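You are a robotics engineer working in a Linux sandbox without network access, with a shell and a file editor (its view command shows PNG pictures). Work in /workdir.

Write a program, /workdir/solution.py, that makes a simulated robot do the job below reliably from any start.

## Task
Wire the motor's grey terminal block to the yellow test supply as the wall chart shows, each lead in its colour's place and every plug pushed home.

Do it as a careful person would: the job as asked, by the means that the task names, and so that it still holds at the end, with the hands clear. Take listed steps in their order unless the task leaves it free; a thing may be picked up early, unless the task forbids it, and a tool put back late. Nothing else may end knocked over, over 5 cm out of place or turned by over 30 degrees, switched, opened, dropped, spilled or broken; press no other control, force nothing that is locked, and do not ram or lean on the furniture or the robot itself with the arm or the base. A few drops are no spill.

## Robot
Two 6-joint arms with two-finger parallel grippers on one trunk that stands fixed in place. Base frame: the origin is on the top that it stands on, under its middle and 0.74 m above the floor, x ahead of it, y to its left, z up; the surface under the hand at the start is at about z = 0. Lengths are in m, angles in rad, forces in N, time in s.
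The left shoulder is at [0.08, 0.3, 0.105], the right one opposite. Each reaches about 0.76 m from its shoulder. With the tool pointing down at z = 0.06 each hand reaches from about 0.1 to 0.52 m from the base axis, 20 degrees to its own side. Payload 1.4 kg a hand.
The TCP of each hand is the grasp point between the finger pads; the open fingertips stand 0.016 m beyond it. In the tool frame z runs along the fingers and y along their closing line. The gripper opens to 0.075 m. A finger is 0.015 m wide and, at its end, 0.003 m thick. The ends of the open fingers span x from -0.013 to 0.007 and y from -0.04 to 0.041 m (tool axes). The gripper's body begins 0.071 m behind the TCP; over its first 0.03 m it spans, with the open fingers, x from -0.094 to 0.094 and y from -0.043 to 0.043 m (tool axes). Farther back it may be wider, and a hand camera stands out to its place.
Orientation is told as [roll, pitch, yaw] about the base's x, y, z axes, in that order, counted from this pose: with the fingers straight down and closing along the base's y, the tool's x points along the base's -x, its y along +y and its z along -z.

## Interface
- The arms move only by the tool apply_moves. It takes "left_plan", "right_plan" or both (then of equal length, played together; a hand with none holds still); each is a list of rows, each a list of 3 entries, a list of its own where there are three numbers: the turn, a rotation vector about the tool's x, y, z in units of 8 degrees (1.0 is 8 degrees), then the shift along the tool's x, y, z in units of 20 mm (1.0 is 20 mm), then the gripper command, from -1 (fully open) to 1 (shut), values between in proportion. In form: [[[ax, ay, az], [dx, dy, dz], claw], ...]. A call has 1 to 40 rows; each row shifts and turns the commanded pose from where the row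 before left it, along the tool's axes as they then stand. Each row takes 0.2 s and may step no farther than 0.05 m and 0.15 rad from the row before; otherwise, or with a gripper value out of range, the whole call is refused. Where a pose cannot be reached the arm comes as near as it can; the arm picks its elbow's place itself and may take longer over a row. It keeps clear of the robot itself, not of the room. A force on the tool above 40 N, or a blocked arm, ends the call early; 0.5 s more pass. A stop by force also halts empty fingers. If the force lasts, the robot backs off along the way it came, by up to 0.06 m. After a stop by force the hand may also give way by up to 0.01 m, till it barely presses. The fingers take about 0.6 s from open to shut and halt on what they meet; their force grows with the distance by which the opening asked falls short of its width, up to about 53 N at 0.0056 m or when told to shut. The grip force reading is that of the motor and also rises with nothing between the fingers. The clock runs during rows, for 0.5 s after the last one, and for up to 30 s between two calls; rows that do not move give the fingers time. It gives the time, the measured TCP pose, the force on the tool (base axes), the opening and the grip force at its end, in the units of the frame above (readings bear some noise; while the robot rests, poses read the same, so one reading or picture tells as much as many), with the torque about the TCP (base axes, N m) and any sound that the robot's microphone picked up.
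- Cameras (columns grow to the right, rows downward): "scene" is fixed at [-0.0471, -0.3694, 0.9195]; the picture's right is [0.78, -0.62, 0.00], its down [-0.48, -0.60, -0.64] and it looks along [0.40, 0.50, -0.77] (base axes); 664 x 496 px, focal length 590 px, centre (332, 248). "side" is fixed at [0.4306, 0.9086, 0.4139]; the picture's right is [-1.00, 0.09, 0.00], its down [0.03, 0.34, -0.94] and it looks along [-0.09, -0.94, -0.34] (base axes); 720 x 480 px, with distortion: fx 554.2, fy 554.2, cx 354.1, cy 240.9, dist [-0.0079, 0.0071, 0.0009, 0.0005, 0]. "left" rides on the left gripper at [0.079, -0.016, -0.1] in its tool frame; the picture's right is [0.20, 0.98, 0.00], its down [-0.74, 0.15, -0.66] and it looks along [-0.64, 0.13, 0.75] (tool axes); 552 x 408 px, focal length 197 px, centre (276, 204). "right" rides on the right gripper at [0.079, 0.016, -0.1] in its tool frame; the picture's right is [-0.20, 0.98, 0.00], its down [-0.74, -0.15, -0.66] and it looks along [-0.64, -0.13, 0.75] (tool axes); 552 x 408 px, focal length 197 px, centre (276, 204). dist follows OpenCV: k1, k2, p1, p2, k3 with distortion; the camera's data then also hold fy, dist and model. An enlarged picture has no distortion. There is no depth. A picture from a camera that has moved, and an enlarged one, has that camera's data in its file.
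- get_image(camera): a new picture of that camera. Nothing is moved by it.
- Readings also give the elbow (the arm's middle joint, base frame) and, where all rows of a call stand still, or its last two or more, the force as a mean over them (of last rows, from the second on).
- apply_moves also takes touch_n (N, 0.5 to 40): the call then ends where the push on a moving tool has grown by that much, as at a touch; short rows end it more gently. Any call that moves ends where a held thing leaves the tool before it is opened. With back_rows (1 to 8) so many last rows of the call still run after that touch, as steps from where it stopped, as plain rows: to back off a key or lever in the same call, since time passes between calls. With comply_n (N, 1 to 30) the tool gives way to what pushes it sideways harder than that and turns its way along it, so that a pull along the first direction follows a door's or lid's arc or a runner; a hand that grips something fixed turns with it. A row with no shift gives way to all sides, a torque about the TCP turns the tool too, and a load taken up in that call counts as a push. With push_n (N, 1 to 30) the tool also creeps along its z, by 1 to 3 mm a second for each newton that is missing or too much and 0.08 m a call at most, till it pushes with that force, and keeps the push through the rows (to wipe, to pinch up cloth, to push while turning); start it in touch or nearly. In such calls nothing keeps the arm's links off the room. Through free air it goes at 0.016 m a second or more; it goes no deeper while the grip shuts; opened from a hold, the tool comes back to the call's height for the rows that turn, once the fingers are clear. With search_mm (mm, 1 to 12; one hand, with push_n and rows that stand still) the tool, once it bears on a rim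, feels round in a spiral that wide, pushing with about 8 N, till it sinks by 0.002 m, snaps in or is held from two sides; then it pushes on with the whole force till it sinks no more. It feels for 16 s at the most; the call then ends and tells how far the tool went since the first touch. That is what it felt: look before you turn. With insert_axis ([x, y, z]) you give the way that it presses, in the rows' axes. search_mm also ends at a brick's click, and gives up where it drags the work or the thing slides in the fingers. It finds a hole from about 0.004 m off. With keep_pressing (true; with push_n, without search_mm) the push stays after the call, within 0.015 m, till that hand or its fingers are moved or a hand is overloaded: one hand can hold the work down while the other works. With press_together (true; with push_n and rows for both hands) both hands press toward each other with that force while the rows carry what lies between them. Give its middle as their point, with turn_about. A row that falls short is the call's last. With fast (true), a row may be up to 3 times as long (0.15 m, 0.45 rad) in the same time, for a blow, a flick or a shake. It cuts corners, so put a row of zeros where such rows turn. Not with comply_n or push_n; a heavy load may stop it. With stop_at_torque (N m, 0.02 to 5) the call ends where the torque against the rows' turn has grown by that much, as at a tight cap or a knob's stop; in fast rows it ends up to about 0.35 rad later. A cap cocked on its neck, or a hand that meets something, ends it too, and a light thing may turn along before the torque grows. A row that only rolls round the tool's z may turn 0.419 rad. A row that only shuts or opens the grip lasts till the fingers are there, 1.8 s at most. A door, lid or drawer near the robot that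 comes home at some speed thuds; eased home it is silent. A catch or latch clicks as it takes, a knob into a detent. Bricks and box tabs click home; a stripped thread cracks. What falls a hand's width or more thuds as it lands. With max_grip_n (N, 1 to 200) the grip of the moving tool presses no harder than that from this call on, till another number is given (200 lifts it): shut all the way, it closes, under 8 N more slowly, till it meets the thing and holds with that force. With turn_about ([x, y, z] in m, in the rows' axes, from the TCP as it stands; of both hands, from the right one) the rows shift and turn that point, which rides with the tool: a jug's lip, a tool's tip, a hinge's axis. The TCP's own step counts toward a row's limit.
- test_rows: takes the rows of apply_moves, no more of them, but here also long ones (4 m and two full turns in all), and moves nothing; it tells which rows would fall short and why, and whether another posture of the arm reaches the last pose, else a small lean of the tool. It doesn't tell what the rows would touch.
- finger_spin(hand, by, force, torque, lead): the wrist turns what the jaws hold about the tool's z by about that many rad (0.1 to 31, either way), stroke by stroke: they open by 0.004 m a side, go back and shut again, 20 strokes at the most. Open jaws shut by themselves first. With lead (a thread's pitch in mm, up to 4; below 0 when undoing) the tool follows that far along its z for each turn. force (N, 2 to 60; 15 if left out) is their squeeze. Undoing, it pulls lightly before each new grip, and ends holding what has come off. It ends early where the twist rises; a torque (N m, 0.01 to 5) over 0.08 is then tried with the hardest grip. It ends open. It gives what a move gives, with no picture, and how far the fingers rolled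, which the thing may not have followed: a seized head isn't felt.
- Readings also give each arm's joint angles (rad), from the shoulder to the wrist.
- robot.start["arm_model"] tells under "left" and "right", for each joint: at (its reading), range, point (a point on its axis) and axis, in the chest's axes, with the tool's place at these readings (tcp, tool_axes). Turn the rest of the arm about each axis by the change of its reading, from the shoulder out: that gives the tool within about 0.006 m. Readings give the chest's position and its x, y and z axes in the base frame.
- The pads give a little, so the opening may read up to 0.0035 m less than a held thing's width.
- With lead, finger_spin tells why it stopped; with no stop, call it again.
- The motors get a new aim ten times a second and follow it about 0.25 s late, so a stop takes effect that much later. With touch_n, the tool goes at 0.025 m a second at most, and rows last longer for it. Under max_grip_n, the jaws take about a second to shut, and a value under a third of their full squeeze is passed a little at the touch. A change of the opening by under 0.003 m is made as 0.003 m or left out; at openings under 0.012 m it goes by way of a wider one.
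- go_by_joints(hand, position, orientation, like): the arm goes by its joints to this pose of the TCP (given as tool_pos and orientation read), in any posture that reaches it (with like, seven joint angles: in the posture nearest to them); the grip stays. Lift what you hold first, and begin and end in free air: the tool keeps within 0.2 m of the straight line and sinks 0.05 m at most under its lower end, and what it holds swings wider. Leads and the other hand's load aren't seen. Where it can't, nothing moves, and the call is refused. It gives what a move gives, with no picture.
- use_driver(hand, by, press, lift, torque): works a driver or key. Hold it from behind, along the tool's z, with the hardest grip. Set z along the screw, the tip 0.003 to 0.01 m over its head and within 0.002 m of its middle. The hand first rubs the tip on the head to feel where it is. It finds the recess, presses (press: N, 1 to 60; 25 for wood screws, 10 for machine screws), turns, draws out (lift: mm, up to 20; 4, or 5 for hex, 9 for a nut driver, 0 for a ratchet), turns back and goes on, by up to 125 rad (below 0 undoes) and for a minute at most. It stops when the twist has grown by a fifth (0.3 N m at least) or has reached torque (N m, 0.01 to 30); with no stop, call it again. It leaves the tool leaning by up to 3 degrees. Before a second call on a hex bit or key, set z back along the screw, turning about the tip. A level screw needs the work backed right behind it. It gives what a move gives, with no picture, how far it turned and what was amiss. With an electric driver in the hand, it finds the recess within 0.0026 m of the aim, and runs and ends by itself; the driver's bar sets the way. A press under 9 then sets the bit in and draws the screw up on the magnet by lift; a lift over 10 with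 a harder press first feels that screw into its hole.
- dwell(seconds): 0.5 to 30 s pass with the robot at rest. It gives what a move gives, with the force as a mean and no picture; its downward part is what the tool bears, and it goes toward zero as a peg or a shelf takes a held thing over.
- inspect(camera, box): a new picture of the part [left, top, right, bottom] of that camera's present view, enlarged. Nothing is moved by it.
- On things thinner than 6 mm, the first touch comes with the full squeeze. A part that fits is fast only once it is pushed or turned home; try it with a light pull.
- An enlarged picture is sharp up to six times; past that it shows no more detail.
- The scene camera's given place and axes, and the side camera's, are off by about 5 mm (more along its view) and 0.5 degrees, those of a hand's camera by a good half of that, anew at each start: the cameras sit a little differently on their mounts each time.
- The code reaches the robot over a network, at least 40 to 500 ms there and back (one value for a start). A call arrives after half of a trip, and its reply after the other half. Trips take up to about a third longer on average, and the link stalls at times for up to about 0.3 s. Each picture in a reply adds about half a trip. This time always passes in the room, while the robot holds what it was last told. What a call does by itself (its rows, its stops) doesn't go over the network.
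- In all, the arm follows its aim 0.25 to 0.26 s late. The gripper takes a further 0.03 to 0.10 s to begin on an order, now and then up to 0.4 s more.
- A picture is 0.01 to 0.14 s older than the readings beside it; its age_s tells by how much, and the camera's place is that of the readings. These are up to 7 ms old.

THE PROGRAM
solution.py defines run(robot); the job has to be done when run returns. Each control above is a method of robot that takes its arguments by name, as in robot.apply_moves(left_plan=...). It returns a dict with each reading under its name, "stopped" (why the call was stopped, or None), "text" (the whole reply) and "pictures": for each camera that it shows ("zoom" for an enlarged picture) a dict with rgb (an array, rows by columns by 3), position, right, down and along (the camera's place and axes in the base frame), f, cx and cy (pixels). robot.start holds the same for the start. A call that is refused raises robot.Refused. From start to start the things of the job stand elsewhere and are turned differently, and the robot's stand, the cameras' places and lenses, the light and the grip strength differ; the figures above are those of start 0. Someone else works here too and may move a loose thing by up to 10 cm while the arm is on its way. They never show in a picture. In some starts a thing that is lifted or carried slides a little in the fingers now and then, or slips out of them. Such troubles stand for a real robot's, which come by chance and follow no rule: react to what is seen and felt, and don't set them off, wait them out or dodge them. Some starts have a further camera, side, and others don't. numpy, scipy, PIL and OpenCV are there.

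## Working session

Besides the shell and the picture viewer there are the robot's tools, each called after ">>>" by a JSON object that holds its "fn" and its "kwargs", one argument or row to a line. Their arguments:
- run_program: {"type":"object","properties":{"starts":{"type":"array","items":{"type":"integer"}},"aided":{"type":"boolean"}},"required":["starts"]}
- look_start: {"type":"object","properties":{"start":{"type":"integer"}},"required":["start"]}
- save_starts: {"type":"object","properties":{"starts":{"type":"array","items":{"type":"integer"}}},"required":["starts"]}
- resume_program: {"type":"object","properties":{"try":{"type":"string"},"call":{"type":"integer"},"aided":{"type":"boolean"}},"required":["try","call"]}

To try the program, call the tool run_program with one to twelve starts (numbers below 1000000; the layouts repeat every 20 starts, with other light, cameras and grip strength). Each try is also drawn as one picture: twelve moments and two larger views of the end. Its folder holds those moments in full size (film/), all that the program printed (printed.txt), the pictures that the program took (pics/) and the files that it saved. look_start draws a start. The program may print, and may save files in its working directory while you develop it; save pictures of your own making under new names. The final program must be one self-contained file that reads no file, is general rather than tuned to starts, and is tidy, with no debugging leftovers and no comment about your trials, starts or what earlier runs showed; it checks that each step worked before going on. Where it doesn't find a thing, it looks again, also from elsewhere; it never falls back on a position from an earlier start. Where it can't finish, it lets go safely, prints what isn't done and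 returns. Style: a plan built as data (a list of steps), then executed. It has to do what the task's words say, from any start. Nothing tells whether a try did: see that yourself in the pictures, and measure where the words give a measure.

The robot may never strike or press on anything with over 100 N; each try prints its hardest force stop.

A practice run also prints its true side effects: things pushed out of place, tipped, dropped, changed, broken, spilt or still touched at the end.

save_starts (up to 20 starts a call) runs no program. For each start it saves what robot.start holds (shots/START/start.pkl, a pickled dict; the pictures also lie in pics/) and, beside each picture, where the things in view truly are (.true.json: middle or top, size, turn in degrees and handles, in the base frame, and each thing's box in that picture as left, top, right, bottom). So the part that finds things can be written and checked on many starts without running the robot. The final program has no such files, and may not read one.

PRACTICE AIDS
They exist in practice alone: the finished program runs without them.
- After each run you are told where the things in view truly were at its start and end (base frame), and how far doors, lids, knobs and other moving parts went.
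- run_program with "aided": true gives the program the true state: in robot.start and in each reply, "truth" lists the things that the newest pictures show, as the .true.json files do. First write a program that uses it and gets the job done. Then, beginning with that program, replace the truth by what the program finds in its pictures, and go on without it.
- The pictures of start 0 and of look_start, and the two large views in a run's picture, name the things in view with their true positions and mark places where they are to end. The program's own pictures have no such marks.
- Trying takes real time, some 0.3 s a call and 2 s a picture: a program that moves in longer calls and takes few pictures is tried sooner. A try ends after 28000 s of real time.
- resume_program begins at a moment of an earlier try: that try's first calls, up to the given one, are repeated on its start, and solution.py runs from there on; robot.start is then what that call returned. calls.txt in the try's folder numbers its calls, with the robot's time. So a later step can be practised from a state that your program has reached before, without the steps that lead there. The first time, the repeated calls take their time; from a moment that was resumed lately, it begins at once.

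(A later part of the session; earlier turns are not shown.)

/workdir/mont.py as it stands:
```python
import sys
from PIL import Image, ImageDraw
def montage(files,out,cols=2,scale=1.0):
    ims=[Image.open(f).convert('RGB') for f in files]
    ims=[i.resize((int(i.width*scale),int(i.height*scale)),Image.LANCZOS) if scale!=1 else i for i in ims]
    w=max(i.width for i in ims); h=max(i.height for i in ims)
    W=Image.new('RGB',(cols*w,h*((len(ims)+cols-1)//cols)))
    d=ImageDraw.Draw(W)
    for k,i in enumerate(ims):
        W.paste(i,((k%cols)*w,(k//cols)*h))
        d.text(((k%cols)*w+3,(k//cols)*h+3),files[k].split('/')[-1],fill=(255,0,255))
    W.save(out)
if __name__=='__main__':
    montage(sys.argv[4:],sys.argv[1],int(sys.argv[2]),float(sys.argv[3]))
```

View /workdir/v/a.png

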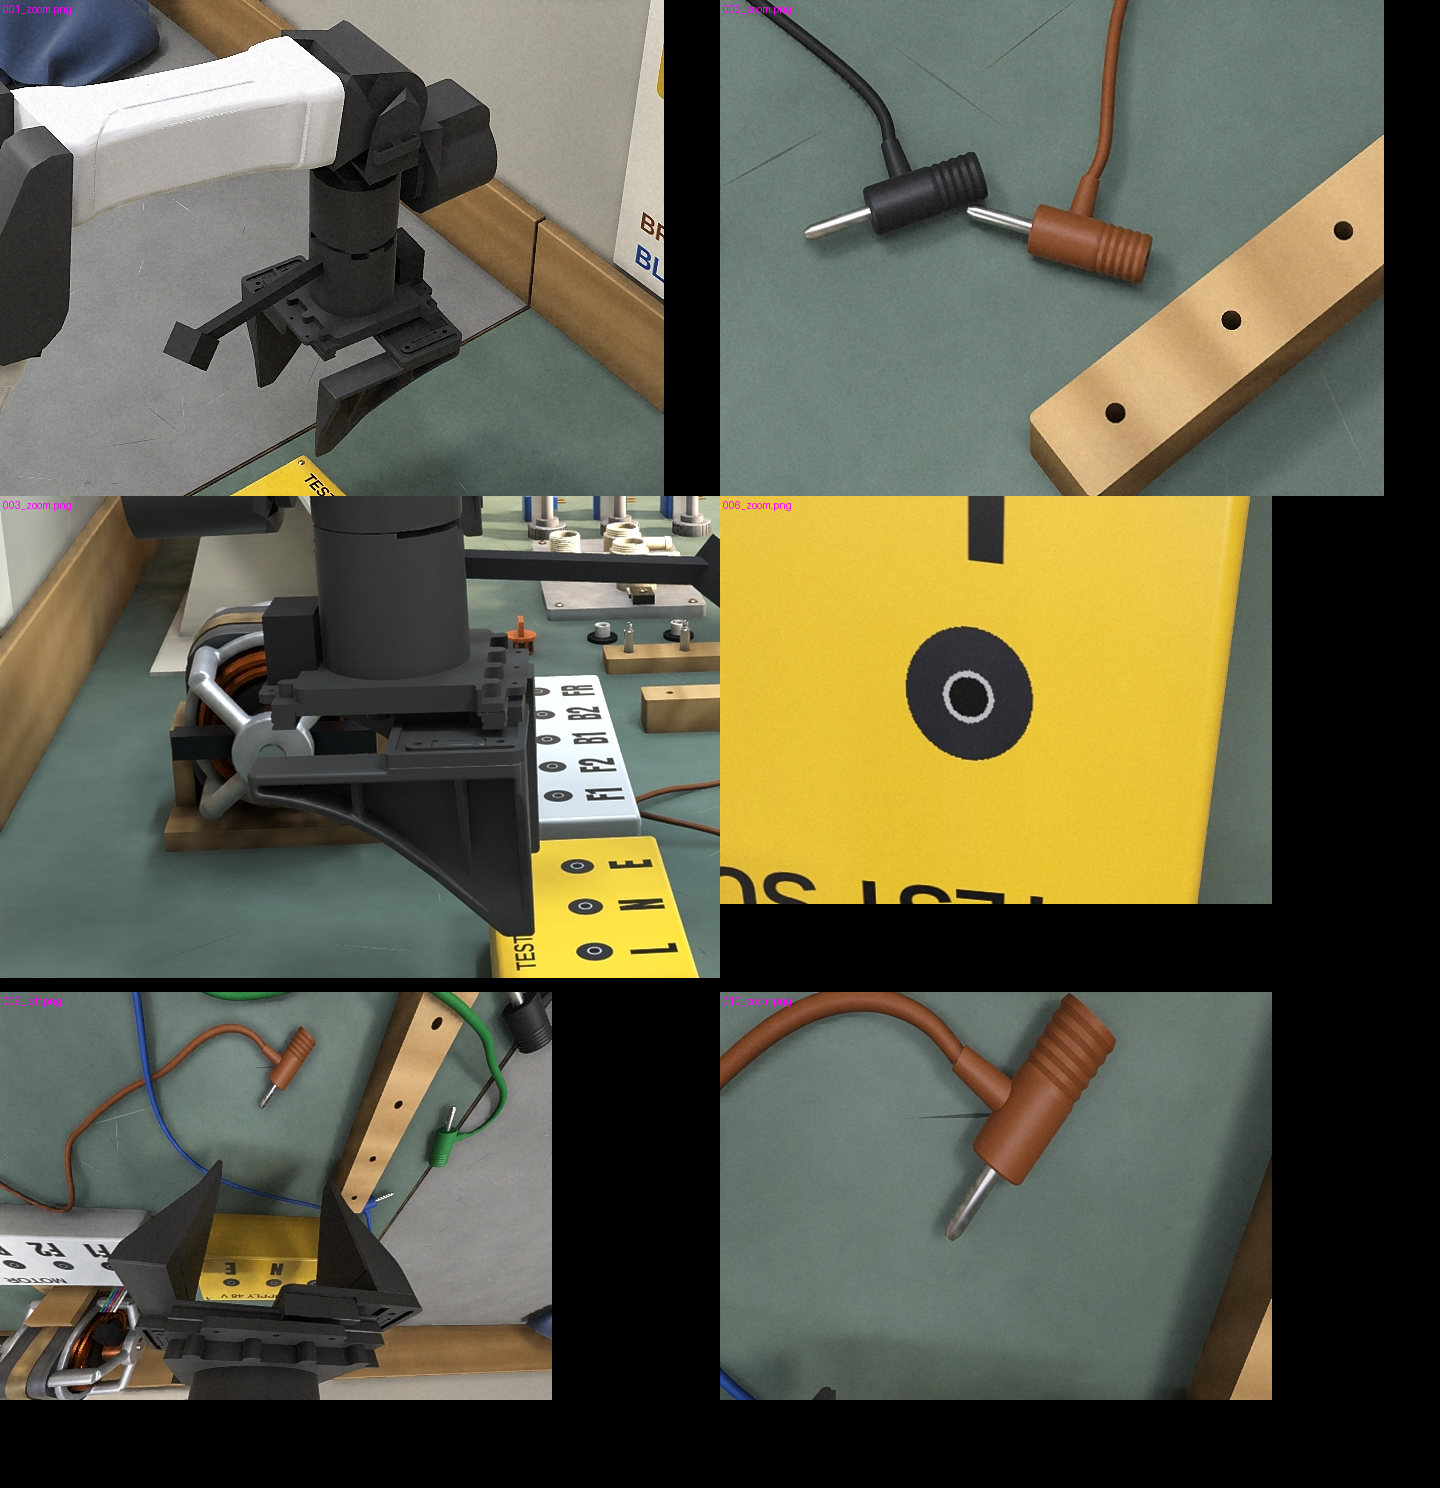

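```bash
cd /workdir
python3 - <<'EOF'
import pickle, numpy as np
from scipy.spatial.transform import Rotation as Rot
np.set_printoptions(precision=4,suppress=True,linewidth=150)
for s in (0,3,9):
  S=pickle.load(open(f'shots/{s}/start.pkl','rb'))
  for h in ('left','right'):
    m=S['arm_model'][h]
    P=np.array(m['point'])+[0,0,0.105]; A=np.array(m['axis']); q=np.array(m['at'])
    tcp=np.array(m['tcp'])+[0,0,0.105]; R=np.array(m['tool_axes']).T
    q0=np.array([0,0,0,np.pi/2,np.pi/2,np.pi/2,0])
    for i in (6,5,4,3,1,0):
        r=Rot.from_rotvec(A[i]/np.linalg.norm(A[i])*(q0[i]-q[i])).as_matrix()
        for j in range(i+1,7):
            P[j]=P[i]+r@(P[j]-P[i]); A[j]=r@A[j]
        tcp=P[i]+r@(tcp-P[i]); R=r@R
    print(s,h,'P',P[[0,1,3,4,5,6]].ravel(),'\n A',A[[0,1,3,4,5,6]].ravel(),'\n tcp',tcp,R.ravel())
    c=S['pictures'][h]
    Rt=Rot.from_euler('xyz',S[h+'_orientation']).as_matrix()@np.diag([-1.,1,-1])
    print(' cam',Rt.T@(c['position']-S[h+'_tool_pos']),Rt.T@c['right'],Rt.T@c['down'],Rt.T@c['along'],c['f'])
EOF
```

```text
0 left P [0.06   0.3    0.0641 0.08   0.3    0.105  0.08   0.3    0.369  0.325  0.3    0.429  0.3645 0.3001 0.355  0.325  0.3001 0.3197] 
 A [ 0.      0.     -1.     -0.0001  1.      0.     -0.0001  1.     -0.     -0.0001  1.     -0.      1.      0.0001 -0.0001 -0.      0.      1.    ] 
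 tcp [0.281  0.3    0.1887] [-1.     -0.0001  0.     -0.      1.     -0.      0.0001 -0.     -1.    ]
 cam [ 0.0792 -0.0167 -0.1007] [0.2027 0.9793 0.0013] [-0.7389  0.1538 -0.6559] [-0.6426  0.1321  0.7548] 197.1
0 right P [ 0.06   -0.3     0.0641  0.08   -0.3     0.105   0.08   -0.2999  0.3691  0.325  -0.3     0.429   0.3645 -0.3     0.3551  0.3249 -0.3     0.3197] 
 A [ 0.      0.      1.     -0.      1.      0.     -0.      1.      0.     -0.      1.     -0.     -1.     -0.      0.0001 -0.0002 -0.0001 -1.    ] 
 tcp [ 0.2809 -0.3     0.1887] [-1.      0.0001 -0.0002  0.      1.     -0.0001  0.0002 -0.     -1.    ]
 cam [ 0.0789  0.0156 -0.0998] [-0.2021  0.9793  0.0014] [-0.7392 -0.1516 -0.6562] [-0.6424 -0.1338  0.7546] 197.1
3 left P [0.06   0.3    0.0641 0.08   0.3    0.105  0.08   0.2999 0.369  0.325  0.3    0.4291 0.3645 0.3    0.355  0.325  0.3    0.3198] 
 A [ 0.      0.     -1.     -0.      1.      0.     -0.      1.     -0.     -0.      1.     -0.      1.     -0.     -0.0001  0.0001 -0.      1.    ] 
 tcp [0.281  0.3    0.1887] [-1.     -0.0001 -0.0001 -0.      1.      0.      0.0001  0.     -1.    ]
 cam [ 0.0787 -0.0158 -0.0999] [ 0.2028  0.9792 -0.0026] [-0.7384  0.1513 -0.6572] [-0.6431  0.1353  0.7537] 197.1
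3 right P [ 0.06   -0.3     0.0641  0.08   -0.3     0.105   0.08   -0.3     0.369   0.325  -0.2999  0.4291  0.3645 -0.3     0.355   0.325  -0.3     0.3197] 
 A [ 0.      0.      1.     -0.0001  1.      0.     -0.0001  1.     -0.     -0.0001  1.      0.     -1.     -0.0001  0.0001  0.     -0.0001 -1.    ] 
 tcp [ 0.281  -0.3     0.1888] [-1.     -0.0001  0.     -0.      1.     -0.0001  0.     -0.0001 -1.    ]
 cam [ 0.0783  0.0173 -0.1   ] [-0.2034  0.9791 -0.0017] [-0.7386 -0.1546 -0.6561] [-0.6426 -0.132   0.7547] 197.1
9 left P [0.06   0.3    0.0641 0.08   0.3    0.105  0.0799 0.3    0.3691 0.325  0.3    0.429  0.3645 0.3    0.355  0.325  0.3    0.3197] 
 A [ 0.      0.     -1.     -0.0001  1.      0.     -0.0001  1.      0.     -0.0001  1.      0.      1.      0.0001 -0.0001  0.0001 -0.0001  1.    ] 
 tcp [0.281  0.3001 0.1888] [-1.     -0.0001 -0.0001 -0.      1.      0.0001  0.0001  0.0001 -1.    ]
 cam [ 0.0794 -0.0162 -0.1002] [ 0.2041  0.9789 -0.0024] [-0.7393  0.1526 -0.6559] [-0.6417  0.1356  0.7549] 197.1
9 right P [ 0.06   -0.3     0.0641  0.08   -0.3     0.105   0.0799 -0.2999  0.369   0.325  -0.2999  0.429   0.3645 -0.3     0.355   0.325  -0.3     0.3197] 
 A [ 0.      0.      1.     -0.      1.      0.     -0.      1.      0.     -0.      1.      0.     -1.     -0.     -0.0001  0.0001  0.     -1.    ] 
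 tcp [ 0.281  -0.2999  0.1887] [-1.     -0.0001  0.0001 -0.0001  1.      0.     -0.0001  0.     -1.    ]
 cam [ 0.0794  0.0168 -0.1003] [-0.2014  0.9795 -0.0013] [-0.7403 -0.1531 -0.6547] [-0.6415 -0.1309  0.7559] 197.1
```

```bash
cd /workdir; cat > lib.py <<'EOF'
import numpy as np, pickle, time
from scipy.spatial.transform import Rotation as Rot
np.set_printoptions(precision=4,suppress=True,linewidth=170)
R0=np.diag([-1.,1,-1])
def rx(a): c,s=np.cos(a),np.sin(a); return np.array([[1,0,0],[0,c,-s],[0,s,c]])
def ry(a): c,s=np.cos(a),np.sin(a); return np.array([[c,0,s],[0,1,0],[-s,0,c]])
def rz(a): c,s=np.cos(a),np.sin(a); return np.array([[c,-s,0],[s,c,0],[0,0,1]])
def rv(v): return Rot.from_rotvec(v).as_matrix()
def vr(R): return Rot.from_matrix(R).as_rotvec()
def unit(v): v=np.asarray(v,float); return v/np.linalg.norm(v)
BASE={'left':np.array([0.06,0.3,0]),'right':np.array([0.06,-0.3,0])}
SG={'left':1,'right':-1}
def q_of(r,h):
    j=r[h+'_joint angles']; s=SG[h]
    return np.array([-s*j[0],j[1],j[3],j[4],s*(j[5]-np.pi/2),s*j[6]])
def j_of(q,h):
    s=SG[h]; return [float(v) for v in (-s*q[0],q[1],0,q[2],q[3],np.pi/2+s*q[4],s*q[5])]
def fk(q,h):
    R=rz(q[0]); sh=BASE[h]+R@[0.02,0,0.105]
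    el=sh+R@ry(q[1])@[0,0,0.264]
    w4=el+R@ry(q[1]+q[2]-np.pi/2)@[0.245,0,0.06]
    Rw=R@ry(q[1]+q[2]+q[3]-np.pi)
    W=w4+Rw@[0,0,-0.074]
    Rt=Rw@rx(q[4])@rz(q[5])@R0
    return W+Rt@[0.044,0,0.1663],Rt
LO=np.array([-2.58,-1.536,0.035,-1.536,-1.536,-2.059]); HI=np.array([2.58,2.059,3.054,1.536,1.536,2.059])
def ik(p,R,h):
    W=p-R@[0.044,0,0.1663]-BASE[h]
    yaw=np.arctan2(W[1],W[0])
    M=rz(-yaw)@R@R0
    swing=np.arcsin(np.clip(-M[1,2],-1,1)); pitch=np.arctan2(M[0,2],M[2,2]); roll=np.arctan2(M[1,0],M[1,1])
    x=np.hypot(W[0],W[1])+0.074*np.sin(pitch)-0.02; z=W[2]+0.074*np.cos(pitch)-0.105
    a,b=0.264,np.hypot(0.245,0.06); d=np.hypot(x,z)
    if d>a+b-0.005 or d<0.03: return None
    j1=np.arctan2(x,z)-np.arccos((a*a+d*d-b*b)/(2*a*d))
    j3=np.arccos((d*d-a*a-b*b)/(2*a*b))+np.arctan2(0.06,0.245)
    return np.array([yaw,j1,j3,pitch+np.pi-j1-j3,swing,roll])
def margin(q): return -1 if q is None else min((q-LO).min(),(HI-q).min())
def pose(r,h):
    return np.array(r[h+'_tool_pos']), Rot.from_euler('xyz',r[h+'_orientation']).as_matrix()@R0
def eul(R): return [float(v) for v in Rot.from_matrix(R@R0).as_euler('xyz')]
def down(yaw=0,pitch=0,roll=0): return rz(yaw)@ry(pitch)@rx(roll)@R0
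def rows(p0,Ra,p1,Rb,g,step=0.04,turn=0.13,nmin=1):
    w=vr(Ra.T@Rb); n=max(nmin,int(np.ceil(np.linalg.norm(p1-p0)/step)),int(np.ceil(np.linalg.norm(w)/turn)))
    out=[]; R=Ra
    for i in range(n):
        out.append([(w/n/np.radians(8)).tolist(),(R.T@(p1-p0)/n/0.02).tolist(),float(g)]); R=R@rv(w/n)
    return out
def claw(w): return float(np.clip(1-2*w/0.075,-1,1))
def proj(c,P):
    d=np.asarray(P)-c['position']; z=d@c['along']
    return np.stack([c['cx']+c['f']*(d@c['right'])/z,c['cy']+c['f']*(d@c['down'])/z],-1)
def ray(c,uv):
    uv=np.asarray(uv,float)
    return c['along']+((uv[...,0:1]-c['cx'])/c['f'])*c['right']+((uv[...,1:2]-c['cy'])/c['f'])*c['down']
def onplane(c,uv,z):
    d=ray(c,uv); return c['position']+d*((z-c['position'][2])/d[...,2:3])
EOF
cat > solution.py <<'EOF'
import sys; sys.path.insert(0,'/workdir')
from lib import *
def run(robot):
    t0=time.time(); h='left'
    log=[]
    def show(tag,r):
        p,R=pose(r,h); print(tag,'t',r['t'],p*1000,np.degrees(eul(R)),r[h+'_ft_force'],r[h+'_grip_width'],r['stopped'])
    r=robot.start; show('start',r)
    print('fk',fk(q_of(r,h),h)[0],ik(*pose(r,h),h),q_of(r,h))
    r=robot.go_by_joints(hand=h,position=[0.25,0.25,0.10],orientation=[0,0,0]); show('go',r)
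    for k in range(2):
        r=robot.apply_moves(left_plan=[[[0,0,0],[0,0,0],-1]]); show('zero',r)
    for d in ([0.5,0,0],)*3+([-0.5,0,0],)*3+([0,1,0],)*2+([0,-1,0],)*2+([0,0,1],)*2+([0,0,-1],)*2+([10,0,0],[0,0,0],[0,10,0],[0,0,10],[0,0,-10]):
        r=robot.apply_moves(left_plan=[[[0,0,0],[v/20 for v in d],-1]]); show(str(d),r)
    for g in (-1,0,0.5,0.7,1):
        r=robot.apply_moves(left_plan=[[[0,0,0],[0,0,0],g]]); show('grip',r)
        z=robot.inspect(camera=h,box=[184,116,368,252]) if g<0 else robot.inspect(camera=h,box=[230,130,322,198])
        log.append(('finger',r,z['pictures']['zoom']))
    r=robot.apply_moves(left_plan=[[[0,0,0],[0,0,0],-1]])
    print('real',time.time()-t0)
    # yellow box in the scene picture
    import cv2
    c=robot.start['pictures']['scene']; 
    hsv=cv2.cvtColor(c['rgb'],cv2.COLOR_RGB2HSV); m=(hsv[...,0]>17)&(hsv[...,0]<35)&(hsv[...,1]>170)&(hsv[...,2]>100)
    v,u=np.nonzero(m); P=onplane(c,np.stack([u,v],1),0.035); P=P[(P[:,0]<0.55)&(P[:,0]>0.25)]
    Y=np.median(P,0); print('yellow',Y)
    for yaw,pitch,roll,dx,dy,z in [(0,0,0,0,0,.12),(0,0,0,0,-.1,.12),(0,0,0,0,-.18,.1),(45,0,0,0,-.1,.12),(-45,0,0,0,-.05,.12),(90,0,0,0,-.05,.12),(-90,0,0,0,-.1,.12),(0,-25,0,.03,-.1,.12),(0,0,20,0,-.1,.12),(0,0,-20,0,-.1,.12),(0,0,0,-.05,-.1,.18),(0,0,0,0,-.1,.12),(-60,0,0,0,-.2,.1),(0,0,0,0,0,.12)]:
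        p=Y*[1,1,0]+[dx,dy,z]; R=down(*np.radians([yaw,pitch,roll]))
        q=ik(p,R,h)
        if margin(q)<0.02: print('skip',yaw,pitch,roll,q); continue
        r=robot.go_by_joints(hand=h,position=p.tolist(),orientation=eul(R)); show(str(p*1000),r)
        z=robot.get_image(camera=h); log.append(('view',r,z['pictures'][h]))
        z=robot.inspect(camera=h,box=[138,10,414,214]); log.append(('zoom',r,z['pictures']['zoom']))
    pickle.dump(log,open('log.pkl','wb'))
    print('real',time.time()-t0, time.strftime('%X'))
EOF
```

```text
(no output)
```

>>> {"fn": "run_program", "kwargs": {
  "starts": [0,1,2,3]
}}

```text
start 0: the program ran to its end; ended at 40 s after 66 calls; force stops 0; side effects: none; picture: runs/004_start0/film.png
truly, at the start (base frame, m): black lead middle [0.14, 0.167, 0.002]; black plug middle [0.145, 0.347, 0.006], turned 152.0 degrees; black plug middle [0.154, -0.049, 0.006], turned 72.0 degrees; green lead middle [0.156, 0.215, 0.011]; green plug middle [0.22, 0.353, 0.006], turned 112.0 degrees; green plug middle [0.106, 0.017, 0.007], turned 41.0 degrees; brown lead middle [0.244, 0.049, 0.006]; brown plug middle [0.189, 0.211, 0.007], turned -120.0 degrees; brown plug middle [0.185, -0.084, 0.007], turned 36.0 degrees; blue lead middle [0.246, 0.197, 0.005]; blue plug middle [0.298, 0.318, 0.007], turned 35.0 degrees; blue plug middle [0.084, 0.096, 0.007], turned 65.0 degrees; inlet filter middle [0.365, -0.3, 0.014], turned -90.0 degrees; valve diaphragm middle [0.3, -0.325, 0.007], turned 90.0 degrees; valve plunger middle [0.287, -0.26, 0.019], turned 90.0 degrees; valve plunger middle [0.245, -0.26, 0.019], turned 90.0 degrees
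truly, at the end (base frame, m): black lead middle [0.14, 0.167, 0.002]; black plug middle [0.145, 0.347, 0.006], turned 152.0 degrees; black plug middle [0.154, -0.049, 0.006], turned 72.0 degrees; green lead middle [0.156, 0.215, 0.011]; green plug middle [0.22, 0.353, 0.006], turned 112.0 degrees; green plug middle [0.106, 0.017, 0.007], turned 41.0 degrees; brown lead middle [0.244, 0.049, 0.006]; brown plug middle [0.189, 0.211, 0.007], turned -120.0 degrees; brown plug middle [0.185, -0.084, 0.007], turned 36.0 degrees; blue lead middle [0.246, 0.197, 0.005]; blue plug middle [0.298, 0.318, 0.007], turned 35.0 degrees; blue plug middle [0.084, 0.096, 0.007], turned 65.0 degrees; inlet filter middle [0.365, -0.3, 0.014], turned -90.0 degrees; valve diaphragm middle [0.3, -0.325, 0.007], turned 90.0 degrees; valve plunger middle [0.287, -0.26, 0.019], turned 90.0 degrees; valve plunger middle [0.245, -0.26, 0.019], turned 90.0 degrees
None
[0, 0, -1] t 13.7 [248.  249.8  99. ] [-0.5157  0.8021 -0.1146] [0.7, -0.3, 1.3] 0.075 None
[10, 0, 0] t 14.5 [242.6 250.4 100.9] [-0.573   0.1146 -0.2292] [1.6, -0.1, -0.2] 0.075 None
[0, 0, 0] t 15.3 [242.6 250.4 100.9] [-0.573   0.1146 -0.2292] [1.2, 0.2, 1.1] 0.075 None
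[0, 10, 0] t 16.1 [240.5 257.3  98.9] [-0.573   0.4011 -0.    ] [1.2, 0.1, 0.1] 0.075 None
[0, 0, 10] t 16.9 [238.3 257.5  91.8] [-0.5157  0.573   0.    ] [2.3, -1.2, -0.1] 0.075 None
[0, 0, -10] t 17.6 [237.8 258.6  95.8] [-0.5157  0.9167  0.1146] [-0.3, -1.4, -2.6] 0.075 None
grip t 18.4 [238.6 257.8  96.3] [-0.5157  0.6875  0.1146] [-0.7, 0.4, -1.7] 0.075 None
grip t 19.5 [238.8 259.3  96.8] [-0.2865  0.4011  0.1146] [0.7, -0.8, -1.2] 0.038 None
grip t 20.6 [238.7 259.4  97.1] [-0.2865  0.4584  0.1719] [0.3, -0.4, -1.3] 0.0191 None
grip t 21.7 [238.8 259.3  97.1] [-0.2865  0.4011  0.1146] [-1.5, 0.0, -1.9] 0.011 None
grip t 22.8 [238.9 259.4  97.2] [-0.2865  0.4011  0.1719] [0.0, -1.4, -0.8] 0.0 None
real 29.26612949371338
yellow [0.3653 0.2147 0.035 ]
[365.312  214.6808 120.    ] t 25.5 [365.1 214.8 121.3] [-0.573 -0.573 -0.   ] [-3.6, 0.7, -1.8] 0.0747 None
[365.312  114.6808 120.    ] t 26.6 [365.6 113.6 121.7] [-0.974  -0.6303 -0.2865] [-5.3, 3.1, -3.4] 0.0747 None
[365.312   34.6808 100.    ] t 27.8 [365.   32.4 103.9] [-1.2032 -0.4011 -0.4011] [-5.6, 4.8, -1.8] 0.0747 None
[365.312  114.6808 120.    ] t 29.1 [363.9 113.4 118.6] [ 0.4584  0.8021 44.4042] [2.3, -2.0, 0.6] 0.0747 None
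[365.312  164.6808 120.    ] t 30.6 [362.9 166.  120.5] [ -0.4011   0.1146 -44.5188] [-2.8, 1.2, -1.7] 0.0747 None
[365.312  164.6808 120.    ] t 32.4 [364.  162.8 117.5] [ 1.2032 -0.2292 89.3814] [1.4, -0.6, 0.6] 0.0747 None
[365.312  114.6808 120.    ] t 34.4 [365.7 114.4 121.4] [  0.4011  -0.8021 -89.3241] [-2.0, 1.5, -2.0] 0.0747 None
[395.312  114.6808 120.    ] t 35.9 [393.5 112.3 116.3] [  0.2865 -24.0069  -0.974 ] [2.6, -3.3, 1.6] 0.0747 None
skip 0 0 20 [-0.6063  0.7074  0.932   1.7067  0.2849  0.6357]
[365.312  114.6808 120.    ] t 37.1 [365.  115.5 120.6] [-19.5952  -0.6875   0.4011] [-3.3, 1.3, -1.7] 0.0747 None
skip 0 0 0 [-0.5544  0.3429  1.2005  1.5981 -0.      0.5544]
[365.312  114.6808 120.    ] t 38.3 [365.2 114.5 121.3] [-0.6875 -0.6303 -0.4011] [-3.5, 1.5, -1.6] 0.0747 None
skip -60 0 0 [-0.7794  0.8274  0.7572  1.557  -0.     -0.2678]
[365.312  214.6808 120.    ] t 39.4 [365.2 212.9 118. ] [-0.1146  0.6875  0.2292] [3.5, -0.8, 3.0] 0.0747 None
real 63.6942937374115 12:47:20

start 1: the program ran to its end; ended at 52 s after 69 calls; force stops 0; side effects: none; picture: runs/004_start1/film.png
truly, at the start (base frame, m): black lead middle [0.232, 0.179, 0.006]; black plug middle [0.174, 0.316, 0.007], turned -43.0 degrees; black plug middle [0.173, 0.21, 0.007], turned -87.0 degrees; green lead middle [0.261, 0.178, 0.008]; green plug middle [0.233, 0.381, 0.007], turned -46.0 degrees; green plug middle [0.237, -0.008, 0.006], turned -13.0 degrees; brown lead middle [0.123, -0.04, 0.005]; brown plug middle [0.056, 0.163, 0.006], turned -88.0 degrees; brown plug middle [0.195, -0.179, 0.008], turned -81.0 degrees; blue lead middle [0.273, -0.057, 0.008]; blue plug middle [0.152, -0.03, 0.006], turned 135.0 degrees; blue plug middle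 [0.401, -0.195, 0.007], turned 179.0 degrees; inlet filter middle [0.415, -0.25, 0.014], turned -90.0 degrees; valve diaphragm middle [0.35, -0.275, 0.007], turned 90.0 degrees; valve plunger middle [0.337, -0.21, 0.019], turned 90.0 degrees; valve diaphragm middle [0.29, -0.275, 0.007], turned 90.0 degrees
truly, at the end (base frame, m): black lead middle [0.232, 0.179, 0.006]; black plug middle [0.174, 0.316, 0.007], turned -43.0 degrees; black plug middle [0.173, 0.21, 0.007], turned -87.0 degrees; green lead middle [0.261, 0.178, 0.008]; green plug middle [0.233, 0.381, 0.007], turned -46.0 degrees; green plug middle [0.237, -0.008, 0.006], turned -13.0 degrees; brown lead middle [0.123, -0.04, 0.005]; brown plug middle [0.056, 0.163, 0.006], turned -88.0 degrees; brown plug middle [0.195, -0.179, 0.008], turned -81.0 degrees; blue lead middle [0.273, -0.057, 0.008]; blue plug middle [0.152, -0.03, 0.006], turned 135.0 degrees; blue plug middle [0.401, -0.195, 0.007], turned 179.0 degrees; inlet filter middle [0.415, -0.25, 0.014], turned -90.0 degrees; valve diaphragm middle [0.35, -0.275, 0.007], turned 90.0 degrees; valve plunger middle [0.337, -0.21, 0.019], turned 90.0 degrees; valve diaphragm middle [0.29, -0.275, 0.007], turned 90.0 degrees
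[-0.4011  0.8021 -0.1146] [0.6, 0.6, -0.2] 0.075 None
[10, 0, 0] t 17.0 [242.6 250.6 100.2] [-0.5157  0.2865 -0.1146] [2.0, 1.5, 1.1] 0.075 None
[0, 0, 0] t 17.9 [242.6 250.6 100.2] [-0.5157  0.2865 -0.1146] [2.4, 0.8, 0.4] 0.075 None
[0, 10, 0] t 18.8 [242.3 257.  100.5] [-0.4584  0.0573  0.0573] [1.5, -0.6, 0.2] 0.075 None
[0, 0, 10] t 19.8 [238.8 257.7  91.5] [-0.4011  0.573   0.1146] [1.3, -1.7, 1.0] 0.075 None
[0, 0, -10] t 20.6 [237.1 258.3  95.9] [-0.4011  1.0313  0.1146] [1.6, -0.4, -1.1] 0.075 None
grip t 21.6 [237.4 258.2  95.9] [-0.4011  0.9167  0.1146] [0.1, -0.4, -0.5] 0.075 None
grip t 23.0 [237.6 258.8  96. ] [-0.1146  0.9167  0.1146] [-0.4, 0.1, -1.9] 0.0381 None
grip t 24.4 [237.8 258.7  95.8] [-0.1146  0.8021  0.1146] [0.0, -0.3, -1.3] 0.019 None
grip t 25.6 [237.9 258.7  95.9] [-0.1146  0.8021  0.1146] [0.1, -0.3, -0.8] 0.0109 None
grip t 27.0 [238.  258.7  96. ] [-0.1146  0.8021  0.1146] [-1.2, 0.7, -1.3] 0.0 None
real 31.678109645843506
yellow [0.4121 0.2982 0.035 ]
[412.1078 298.1861 120.    ] t 30.2 [411.6 295.8 121.2] [-0.1146 -0.6875  0.2865] [-4.5, -0.6, -3.0] 0.075 None
[412.1078 198.1861 120.    ] t 31.9 [413.1 197.8 121.2] [-0.5157 -0.6875 -0.1719] [-2.4, 1.3, -0.6] 0.075 None
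[412.1078 118.1861 100.    ] t 33.5 [411.8 118.  102.2] [-0.6875 -0.2865 -0.2292] [0.1, 0.3, 1.1] 0.075 None
[412.1078 198.1861 120.    ] t 35.3 [413.7 197.9 117.3] [ 0.4011  0.4011 44.748 ] [5.4, -1.4, 2.1] 0.075 None
[412.1078 248.1861 120.    ] t 37.4 [409.6 249.9 116.2] [ -0.573    0.8021 -44.175 ] [-1.6, -0.3, -1.7] 0.075 None
[412.1078 248.1861 120.    ] t 39.7 [411.3 247.1 116.8] [ 0.9167  0.1146 89.2668] [0.6, -0.3, -0.1] 0.075 None
[412.1078 198.1861 120.    ] t 42.2 [411.7 199.6 121. ] [  0.4011  -0.1719 -89.3814] [-5.0, 2.5, -1.2] 0.075 None
[442.1078 198.1861 120.    ] t 44.2 [440.9 195.2 116.2] [ -0.     -24.0069  -0.974 ] [4.5, -1.3, 1.5] 0.075 None
skip 0 0 20 [-0.381   0.6883  0.9605  1.6273  0.3231  0.403 ]
[412.1078 198.1861 120.    ] t 46.0 [410.9 198.1 120.5] [-19.7097  -0.5157   0.2292] [-0.2, -0.9, 0.1] 0.075 None
skip 0 0 0 [-0.2861  0.3826  1.1456  1.6134 -0.      0.2861]
[412.1078 198.1861 120.    ] t 47.6 [412.2 200.  121.3] [-0.5157 -0.5157 -0.1719] [-4.3, 1.3, -1.7] 0.075 None
[412.1078  98.1861 100.    ] t 49.4 [411.1  96.7 101.5] [  0.0573  -0.9167 -59.8168] [-3.7, 2.6, -1.1] 0.075 None
[412.1078 298.1861 120.    ] t 51.4 [416.3 300.  117.3] [ 0.     -0.2865 -0.1146] [4.6, 0.3, 1.0] 0.075 None
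real 75.38843369483948 12:47:30

start 2: the program ran to its end; ended at 35 s after 48 calls; force stops 0; side effects: none; picture: runs/004_start2/film.png
truly, at the start (base frame, m): black lead middle [0.234, 0.564, 0.013]; black plug middle [0.345, 0.678, 0.005], turned -35.0 degrees; black plug middle [0.121, 0.501, 0.006], turned 162.0 degrees; green lead middle [0.182, 0.269, 0.004]; green plug middle [0.173, 0.446, 0.007], turned -115.0 degrees; green plug middle [0.33, 0.179, 0.007], turned 131.0 degrees; brown lead middle [0.261, 0.475, 0.009]; brown plug middle [0.265, 0.684, 0.007], turned -95.0 degrees; brown plug middle [0.262, 0.294, 0.01], turned -88.0 degrees; blue lead middle [0.182, 0.321, 0.003]; blue plug middle [0.173, 0.533, 0.005], turned -6.0 degrees; blue plug middle [0.163, 0.133, 0.006], turned -43.0 degrees; valve plunger middle [0.337, 0.09, 0.019], turned 90.0 degrees; valve leaflet middle [0.594, -0.135, 0.133], turned -90.0 degrees; valve plunger middle [0.295, 0.09, 0.019], turned 90.0 degrees; inlet filter middle [0.415, 0.05, 0.014], turned -90.0 degrees
truly, at the end (base frame, m): black lead middle [0.234, 0.564, 0.013]; black plug middle [0.345, 0.678, 0.005], turned -35.0 degrees; black plug middle [0.121, 0.501, 0.006], turned 162.0 degrees; green lead middle [0.182, 0.269, 0.004]; green plug middle [0.173, 0.446, 0.007], turned -115.0 degrees; green plug middle [0.33, 0.179, 0.007], turned 131.0 degrees; brown lead middle [0.261, 0.475, 0.009]; brown plug middle [0.265, 0.684, 0.007], turned -95.0 degrees; brown plug middle [0.262, 0.294, 0.01], turned -88.0 degrees; blue lead middle [0.182, 0.321, 0.003]; blue plug middle [0.173, 0.533, 0.005], turned -6.0 degrees; blue plug middle [0.163, 0.133, 0.006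], turned -43.0 degrees; valve leaflet middle [0.594, -0.135, 0.133], turned -90.0 degrees; valve plunger middle [0.337, 0.09, 0.019], turned 90.0 degrees; valve diaphragm middle [0.35, 0.025, 0.007], turned 90.0 degrees; valve plunger middle [0.295, 0.09, 0.019], turned 90.0 degrees
248.4 249.9  99.8] [-0.4011  0.9167  0.1146] [1.5, 0.0, 0.9] 0.075 None
[0, -1, 0] t 10.8 [248.3 249.8  99.8] [-0.4011  0.9167  0.    ] [1.0, -0.6, -1.0] 0.075 None
[0, -1, 0] t 11.6 [248.3 249.8  99.8] [-0.4011  0.9167  0.    ] [1.0, -0.2, -0.1] 0.075 None
[0, 0, 1] t 12.5 [248.6 248.9  99.6] [-0.5157  0.6875 -0.1146] [1.3, -1.2, 1.5] 0.075 None
[0, 0, 1] t 13.3 [249.6 249.7  99.3] [-0.5157  0.573   0.1146] [1.2, -0.3, 1.7] 0.075 None
[0, 0, -1] t 14.2 [249.3 249.3  99.3] [-0.5157  0.573   0.    ] [1.7, -0.2, 0.5] 0.075 None
[0, 0, -1] t 15.1 [248.9 249.2  99.6] [-0.5157  0.6875  0.    ] [1.5, -0.7, -0.3] 0.075 None
[10, 0, 0] t 15.9 [241.7 249.4 100.1] [-0.5157  0.4011  0.    ] [2.1, -1.0, 1.6] 0.075 None
[0, 0, 0] t 16.8 [241.6 249.4 100. ] [-0.5157  0.4011  0.    ] [2.4, -0.3, 1.3] 0.075 None
[0, 10, 0] t 17.6 [240.9 257.4  99.9] [-0.5157  0.2865  0.2865] [2.4, -0.9, 0.7] 0.075 None
[0, 0, 10] t 18.5 [238.8 257.5  91.9] [-0.5157  0.6303  0.2865] [1.6, -0.6, 0.2] 0.075 None
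[0, 0, -10] t 19.3 [238.5 258.8  96.4] [-0.4011  0.8021  0.4011] [-1.8, -1.6, -1.7] 0.075 None
grip t 20.2 [238.7 258.8  96.5] [-0.4011  0.8021  0.4011] [0.3, -1.0, -0.3] 0.075 None
grip t 21.4 [238.8 259.   96.9] [-0.5157  0.573   0.2865] [0.5, -0.3, -0.8] 0.0381 None
grip t 22.7 [238.7 260.2  97.7] [-0.1719  0.573   0.1146] [0.2, -0.2, -2.5] 0.019 None
grip t 23.8 [238.9 260.3  97.5] [-0.1146  0.573   0.1146] [-0.3, -0.7, -0.8] 0.0109 None
grip t 25.1 [239.  260.   97.6] [-0.1719  0.5157  0.    ] [-0.2, 0.5, -2.2] 0.0 None
real 29.655186891555786
yellow [0.4272 0.6069 0.035 ]
skip 0 0 0 None
skip 0 0 0 [ 0.4662  0.8814  0.5759  1.6843 -0.     -0.4662]
[427.2031 426.9209 100.    ] t 28.1 [428.6 426.8 103.1] [ 0.4011 -1.2032  0.4011] [-4.7, -0.8, -1.5] 0.075 None
skip 45 0 0 None
skip -45 0 0 [ 0.5157  0.8564  0.6221  1.6631 -0.     -1.3011]
skip 90 0 0 None
[427.2031 506.9209 120.    ] t 30.0 [429.  506.4 114.3] [ -0.573   -0.1146 -89.8971] [4.2, 0.9, 0.8] 0.075 None
[457.2031 506.9209 120.    ] t 31.8 [456.7 506.3 112.9] [ -0.1719 -23.4913  -0.5157] [0.9, 0.2, 0.1] 0.075 None
[427.2031 506.9209 120.    ] t 33.3 [427.4 506.5 122.3] [19.7097 -0.6875 -0.1719] [-5.9, -1.7, -1.9] 0.075 None
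skip 0 0 -20 None
skip 0 0 0 [ 0.5202  0.7077  0.6313  1.8027 -0.     -0.5202]
skip 0 0 0 [ 0.4662  0.8814  0.5759  1.6843 -0.     -0.4662]
[427.2031 406.9209 100.    ] t 34.9 [426.2 409.2  96.9] [ -0.6875   0.6875 -59.4157] [3.6, 0.3, 0.8] 0.075 None
skip 0 0 0 None
real 46.213401317596436 12:47:03

start 3: the program ran to its end; ended at 60 s after 72 calls; force stops 0; side effects: none; picture: runs/004_start3/film.png
truly, at the start (base frame, m): black lead middle [0.188, 0.205, 0.006]; black plug middle [0.165, 0.301, 0.009], turned 120.0 degrees; black plug middle [0.36, 0.137, 0.007], turned 177.0 degrees; green lead middle [0.196, 0.158, 0.01]; green plug middle [0.139, 0.372, 0.007], turned -63.0 degrees; green plug middle [0.249, -0.016, 0.009], turned -77.0 degrees; brown lead middle [0.241, 0.298, 0.009]; brown plug middle [0.267, 0.494, 0.007], turned -172.0 degrees; brown plug middle [0.263, 0.101, 0.006], turned -150.0 degrees; blue lead middle [0.352, 0.306, 0.004]; blue plug middle [0.318, 0.485, 0.006], turned 23.0 degrees; blue plug middle [0.318, 0.098, 0.006], turned 47.0 degrees; valve diaphragm middle [0.35, -0.175, 0.007], turned 90.0 degrees; inlet filter middle [0.415, -0.15, 0.014], turned -90.0 degrees; valve leaflet middle [0.594, -0.335, 0.133], turned -90.0 degrees; valve plunger middle [0.337, -0.11, 0.019], turned 90.0 degrees
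truly, at the end (base frame, m): black lead middle [0.188, 0.205, 0.006]; black plug middle [0.165, 0.301, 0.009], turned 120.0 degrees; black plug middle [0.36, 0.137, 0.007], turned 177.0 degrees; green lead middle [0.196, 0.158, 0.01]; green plug middle [0.249, -0.016, 0.009], turned -77.0 degrees; brown lead middle [0.241, 0.298, 0.009]; brown plug middle [0.267, 0.494, 0.007], turned -172.0 degrees; brown plug middle [0.263, 0.101, 0.006], turned -150.0 degrees; blue lead middle [0.352, 0.306, 0.004]; blue plug middle [0.318, 0.485, 0.006], turned 23.0 degrees; blue plug middle [0.318, 0.098, 0.006], turned 47.0 degrees; valve diaphragm middle [0.35, -0.175, 0.007], turned 90.0 degrees; inlet filter middle [0.415, -0.15, 0.014], turned -90.0 degrees; valve leaflet middle [0.594, -0.335, 0.133], turned -90.0 degrees; valve plunger middle [0.337, -0.11, 0.019], turned 90.0 degrees; valve plunger middle [0.295, -0.11, 0.019], turned 90.0 degrees
18.5 [242.6 248.9  99.9] [-0.8021  0.     -0.2865] [2.8, -0.1, 1.5] 0.0751 None
[0, 0, 0] t 19.5 [242.6 248.9  99.8] [-0.8021  0.     -0.2865] [1.6, -0.1, 0.5] 0.0751 None
[0, 10, 0] t 20.4 [242.5 257.1  99.8] [-0.8021 -0.1146  0.1146] [2.4, -1.2, 0.5] 0.0751 None
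[0, 0, 10] t 21.4 [239.3 258.3  91.2] [-0.6875  0.4011  0.1719] [1.1, -0.1, 1.2] 0.0751 None
[0, 0, -10] t 22.4 [237.5 258.8  95.3] [-0.6303  1.0313  0.1719] [-0.1, -0.2, -2.0] 0.0751 None
grip t 23.4 [237.7 258.7  95.2] [-0.6303  0.9167  0.1719] [-0.2, -0.8, -1.2] 0.0751 None
grip t 25.0 [237.9 259.   95.5] [-0.5157  0.8021  0.1719] [0.1, -0.9, -0.9] 0.038 None
grip t 26.6 [238.1 258.6  95.5] [-0.4011  0.7448  0.    ] [0.1, 0.1, -1.0] 0.0191 None
grip t 28.0 [238.  259.3  95.6] [-0.4011  0.7448  0.    ] [0.0, 0.2, -1.6] 0.011 None
grip t 29.6 [238.1 259.4  95.9] [-0.2865  0.573  -0.1146] [-0.4, 0.2, -1.0] 0.0 None
real 34.979620695114136
yellow [0.4067 0.3617 0.035 ]
[406.6726 361.6998 120.    ] t 33.0 [406.8 360.6 121.9] [-0.     -0.8021  0.2865] [-6.4, -1.1, -1.8] 0.0751 None
[406.6726 261.6998 120.    ] t 34.9 [409.1 261.5 120.5] [-0.2865 -0.6303 -0.4011] [-0.5, 0.1, -0.8] 0.0751 None
[406.6726 181.6998 100.    ] t 36.9 [402.8 181.9 103.1] [-0.4011  0.2292 -0.4011] [-4.9, 1.1, -0.9] 0.0751 None
[406.6726 261.6998 120.    ] t 38.9 [411.9 261.2 116.4] [-0.4011  0.1146 44.5188] [6.1, 1.2, 1.1] 0.0751 None
[406.6726 311.6998 120.    ] t 41.2 [409.2 311.6 116.2] [ -0.2292   0.     -44.4042] [4.0, -0.4, 0.7] 0.0751 None
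[406.6726 311.6998 120.    ] t 43.8 [407.  310.1 116.5] [ 0.9167  0.2292 89.3241] [-0.6, -1.2, -0.2] 0.0751 None
[406.6726 261.6998 120.    ] t 46.6 [403.7 262.7 117.6] [ -0.573   -0.2292 -89.496 ] [-0.6, 0.5, -0.6] 0.0751 None
[436.6726 261.6998 120.    ] t 48.9 [436.8 258.7 117.5] [ -0.4011 -24.1215  -0.5157] [3.0, 0.1, 1.0] 0.0751 None
[406.6726 261.6998 120.    ] t 51.0 [404.5 262.3 122.2] [19.3087 -0.5157 -0.2865] [-4.5, 1.9, -2.3] 0.0751 None
[406.6726 261.6998 120.    ] t 53.0 [406.8 262.5 113.2] [-19.4806   1.7189   0.2865] [2.5, 0.3, 0.9] 0.0751 None
skip 0 0 0 [-0.112   0.3025  1.2549  1.5842 -0.      0.112 ]
[406.6726 261.6998 120.    ] t 55.0 [405.9 261.4 113.1] [-0.4011  1.0886 -0.2292] [3.4, -0.6, 0.3] 0.0751 None
[406.6726 161.6998 100.    ] t 57.0 [402.8 162.5 101.7] [ -0.1719  -0.1146 -59.5303] [-4.9, 1.7, -2.7] 0.0751 None
[406.6726 361.6998 120.    ] t 59.2 [409.2 363.6 112.5] [ 0.      0.2865 -0.2865] [-2.5, 0.0, -2.5] 0.0751 None
real 85.79039788246155 12:47:44
```

```bash
cd /workdir; ls runs; cat runs/*_start1/printed.txt; grep real runs/00[4-9]*/printed.txt
```

```text
002_start3
003_start0
004_start0
004_start1
004_start2
004_start3
start t 0.0 [397.3 294.8 114.9] [-0.5157  0.6875  0.0573] [0.8, 0.1, -0.1] 0.075 None
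fk [0.397  0.2946 0.1147] [-0.0095  0.4389  1.3298  1.3848 -0.0091  0.0105] [-0.01    0.438   1.332   1.384  -0.0088  0.012 ]
go t 1.3 [250.2 249.9  99.8] [-0.4011  0.974  -0.1146] [2.5, -0.3, 2.2] 0.075 None
zero t 2.2 [250.  249.9  99.8] [-0.4011  0.974  -0.1146] [2.0, 0.7, 0.0] 0.075 None
zero t 3.2 [250.  249.9  99.8] [-0.4011  0.974  -0.1146] [1.4, 0.5, 0.6] 0.075 None
[0.5, 0, 0] t 4.1 [250.  249.9  99.8] [-0.4011  0.974  -0.1146] [1.0, 0.6, 0.2] 0.075 None
[0.5, 0, 0] t 5.0 [249.9 249.9 100. ] [-0.4011  0.974  -0.1146] [2.2, 0.2, 0.9] 0.075 None
[0.5, 0, 0] t 5.9 [248.8 249.7 100.6] [-0.4011  0.8021 -0.2292] [-0.3, -0.4, 0.1] 0.075 None
[-0.5, 0, 0] t 6.8 [248.8 249.6 100.5] [-0.4011  0.8021 -0.2292] [1.8, 0.1, 0.0] 0.075 None
[-0.5, 0, 0] t 7.8 [248.8 249.7 100.5] [-0.4011  0.8021 -0.2292] [0.6, 1.0, 0.4] 0.075 None
[-0.5, 0, 0] t 8.7 [248.8 249.7 100.5] [-0.4011  0.8021 -0.2292] [0.6, 0.7, -0.7] 0.075 None
[0, 1, 0] t 9.6 [248.9 250.  100.5] [-0.4011  0.8021 -0.1146] [-0.3, -0.5, -0.4] 0.075 None
[0, 1, 0] t 10.6 [248.8 250.5 100.5] [-0.4011  0.8021 -0.    ] [0.4, -0.6, 0.5] 0.075 None
[0, -1, 0] t 11.5 [248.7 250.2 100.5] [-0.4011  0.8021 -0.    ] [0.8, -0.3, 0.6] 0.075 None
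[0, -1, 0] t 12.4 [249.2 249.8 100.4] [-0.4011  0.8021 -0.1146] [0.7, 0.3, 0.8] 0.075 None
[0, 0, 1] t 13.3 [249.4 249.7 100.3] [-0.4011  0.8021 -0.1146] [0.8, -0.3, 0.5] 0.075 None
[0, 0, 1] t 14.2 [249.  249.7  99.7] [-0.4011  0.6875 -0.0573] [0.9, -0.6, 0.2] 0.075 None
[0, 0, -1] t 15.1 [249.  249.8  99.7] [-0.4011  0.6875 -0.0573] [1.2, -0.6, 1.2] 0.075 None
[0, 0, -1] t 16.1 [248.9 249.8  99.7] [-0.4011  0.8021 -0.1146] [0.6, 0.6, -0.2] 0.075 None
[10, 0, 0] t 17.0 [242.6 250.6 100.2] [-0.5157  0.2865 -0.1146] [2.0, 1.5, 1.1] 0.075 None
[0, 0, 0] t 17.9 [242.6 250.6 100.2] [-0.5157  0.2865 -0.1146] [2.4, 0.8, 0.4] 0.075 None
[0, 10, 0] t 18.8 [242.3 257.  100.5] [-0.4584  0.0573  0.0573] [1.5, -0.6, 0.2] 0.075 None
[0, 0, 10] t 19.8 [238.8 257.7  91.5] [-0.4011  0.573   0.1146] [1.3, -1.7, 1.0] 0.075 None
[0, 0, -10] t 20.6 [237.1 258.3  95.9] [-0.4011  1.0313  0.1146] [1.6, -0.4, -1.1] 0.075 None
grip t 21.6 [237.4 258.2  95.9] [-0.4011  0.9167  0.1146] [0.1, -0.4, -0.5] 0.075 None
grip t 23.0 [237.6 258.8  96. ] [-0.1146  0.9167  0.1146] [-0.4, 0.1, -1.9] 0.0381 None
grip t 24.4 [237.8 258.7  95.8] [-0.1146  0.8021  0.1146] [0.0, -0.3, -1.3] 0.019 None
grip t 25.6 [237.9 258.7  95.9] [-0.1146  0.8021  0.1146] [0.1, -0.3, -0.8] 0.0109 None
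grip t 27.0 [238.  258.7  96. ] [-0.1146  0.8021  0.1146] [-1.2, 0.7, -1.3] 0.0 None
real 31.678109645843506
yellow [0.4121 0.2982 0.035 ]
[412.1078 298.1861 120.    ] t 30.2 [411.6 295.8 121.2] [-0.1146 -0.6875  0.2865] [-4.5, -0.6, -3.0] 0.075 None
[412.1078 198.1861 120.    ] t 31.9 [413.1 197.8 121.2] [-0.5157 -0.6875 -0.1719] [-2.4, 1.3, -0.6] 0.075 None
[412.1078 118.1861 100.    ] t 33.5 [411.8 118.  102.2] [-0.6875 -0.2865 -0.2292] [0.1, 0.3, 1.1] 0.075 None
[412.1078 198.1861 120.    ] t 35.3 [413.7 197.9 117.3] [ 0.4011  0.4011 44.748 ] [5.4, -1.4, 2.1] 0.075 None
[412.1078 248.1861 120.    ] t 37.4 [409.6 249.9 116.2] [ -0.573    0.8021 -44.175 ] [-1.6, -0.3, -1.7] 0.075 None
[412.1078 248.1861 120.    ] t 39.7 [411.3 247.1 116.8] [ 0.9167  0.1146 89.2668] [0.6, -0.3, -0.1] 0.075 None
[412.1078 198.1861 120.    ] t 42.2 [411.7 199.6 121. ] [  0.4011  -0.1719 -89.3814] [-5.0, 2.5, -1.2] 0.075 None
[442.1078 198.1861 120.    ] t 44.2 [440.9 195.2 116.2] [ -0.     -24.0069  -0.974 ] [4.5, -1.3, 1.5] 0.075 None
skip 0 0 20 [-0.381   0.6883  0.9605  1.6273  0.3231  0.403 ]
[412.1078 198.1861 120.    ] t 46.0 [410.9 198.1 120.5] [-19.7097  -0.5157   0.2292] [-0.2, -0.9, 0.1] 0.075 None
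skip 0 0 0 [-0.2861  0.3826  1.1456  1.6134 -0.      0.2861]
[412.1078 198.1861 120.    ] t 47.6 [412.2 200.  121.3] [-0.5157 -0.5157 -0.1719] [-4.3, 1.3, -1.7] 0.075 None
[412.1078  98.1861 100.    ] t 49.4 [411.1  96.7 101.5] [  0.0573  -0.9167 -59.8168] [-3.7, 2.6, -1.1] 0.075 None
[412.1078 298.1861 120.    ] t 51.4 [416.3 300.  117.3] [ 0.     -0.2865 -0.1146] [4.6, 0.3, 1.0] 0.075 None
real 75.38843369483948 12:47:30
runs/004_start0/printed.txt:real 29.26612949371338
runs/004_start0/printed.txt:real 63.6942937374115 12:47:20
runs/004_start1/printed.txt:real 31.678109645843506
runs/004_start1/printed.txt:real 75.38843369483948 12:47:30
runs/004_start2/printed.txt:real 29.655186891555786
runs/004_start2/printed.txt:real 46.213401317596436 12:47:03
runs/004_start3/printed.txt:real 34.979620695114136
runs/004_start3/printed.txt:real 85.79039788246155 12:47:44
```

```bash
cd /workdir
ls runs/004_start1/pics | tr '\n' ' ' | cut -c1-600; P=runs/004_start1/pics; python3 mont.py v/a.png 3 0.9 $(ls $P/*png | sed -n '5,9p;10,13p')
```

```text
000_left.json 000_left.png 000_right.json 000_right.png 000_scene.json 000_scene.png 000_side.json 000_side.png 027_zoom.json 027_zoom.png 030_zoom.json 030_zoom.png 032_zoom.json 032_zoom.png 034_zoom.json 034_zoom.png 036_zoom.json 036_zoom.png 040_left.json 040_left.png 041_zoom.json 041_zoom.png 043_left.json 043_left.png 044_zoom.json 044_zoom.png 046_left.json 046_left.png 048_zoom.json 048_zoom.png 050_left.json 050_left.png 051_zoom.json 051_zoom.png 053_left.json 053_left.png 054_zoom.json 054_zoom.png 057_left.json 057_left.png 058_zoom.json 058_zoom.png 060_left.json 060_left.png 06
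```

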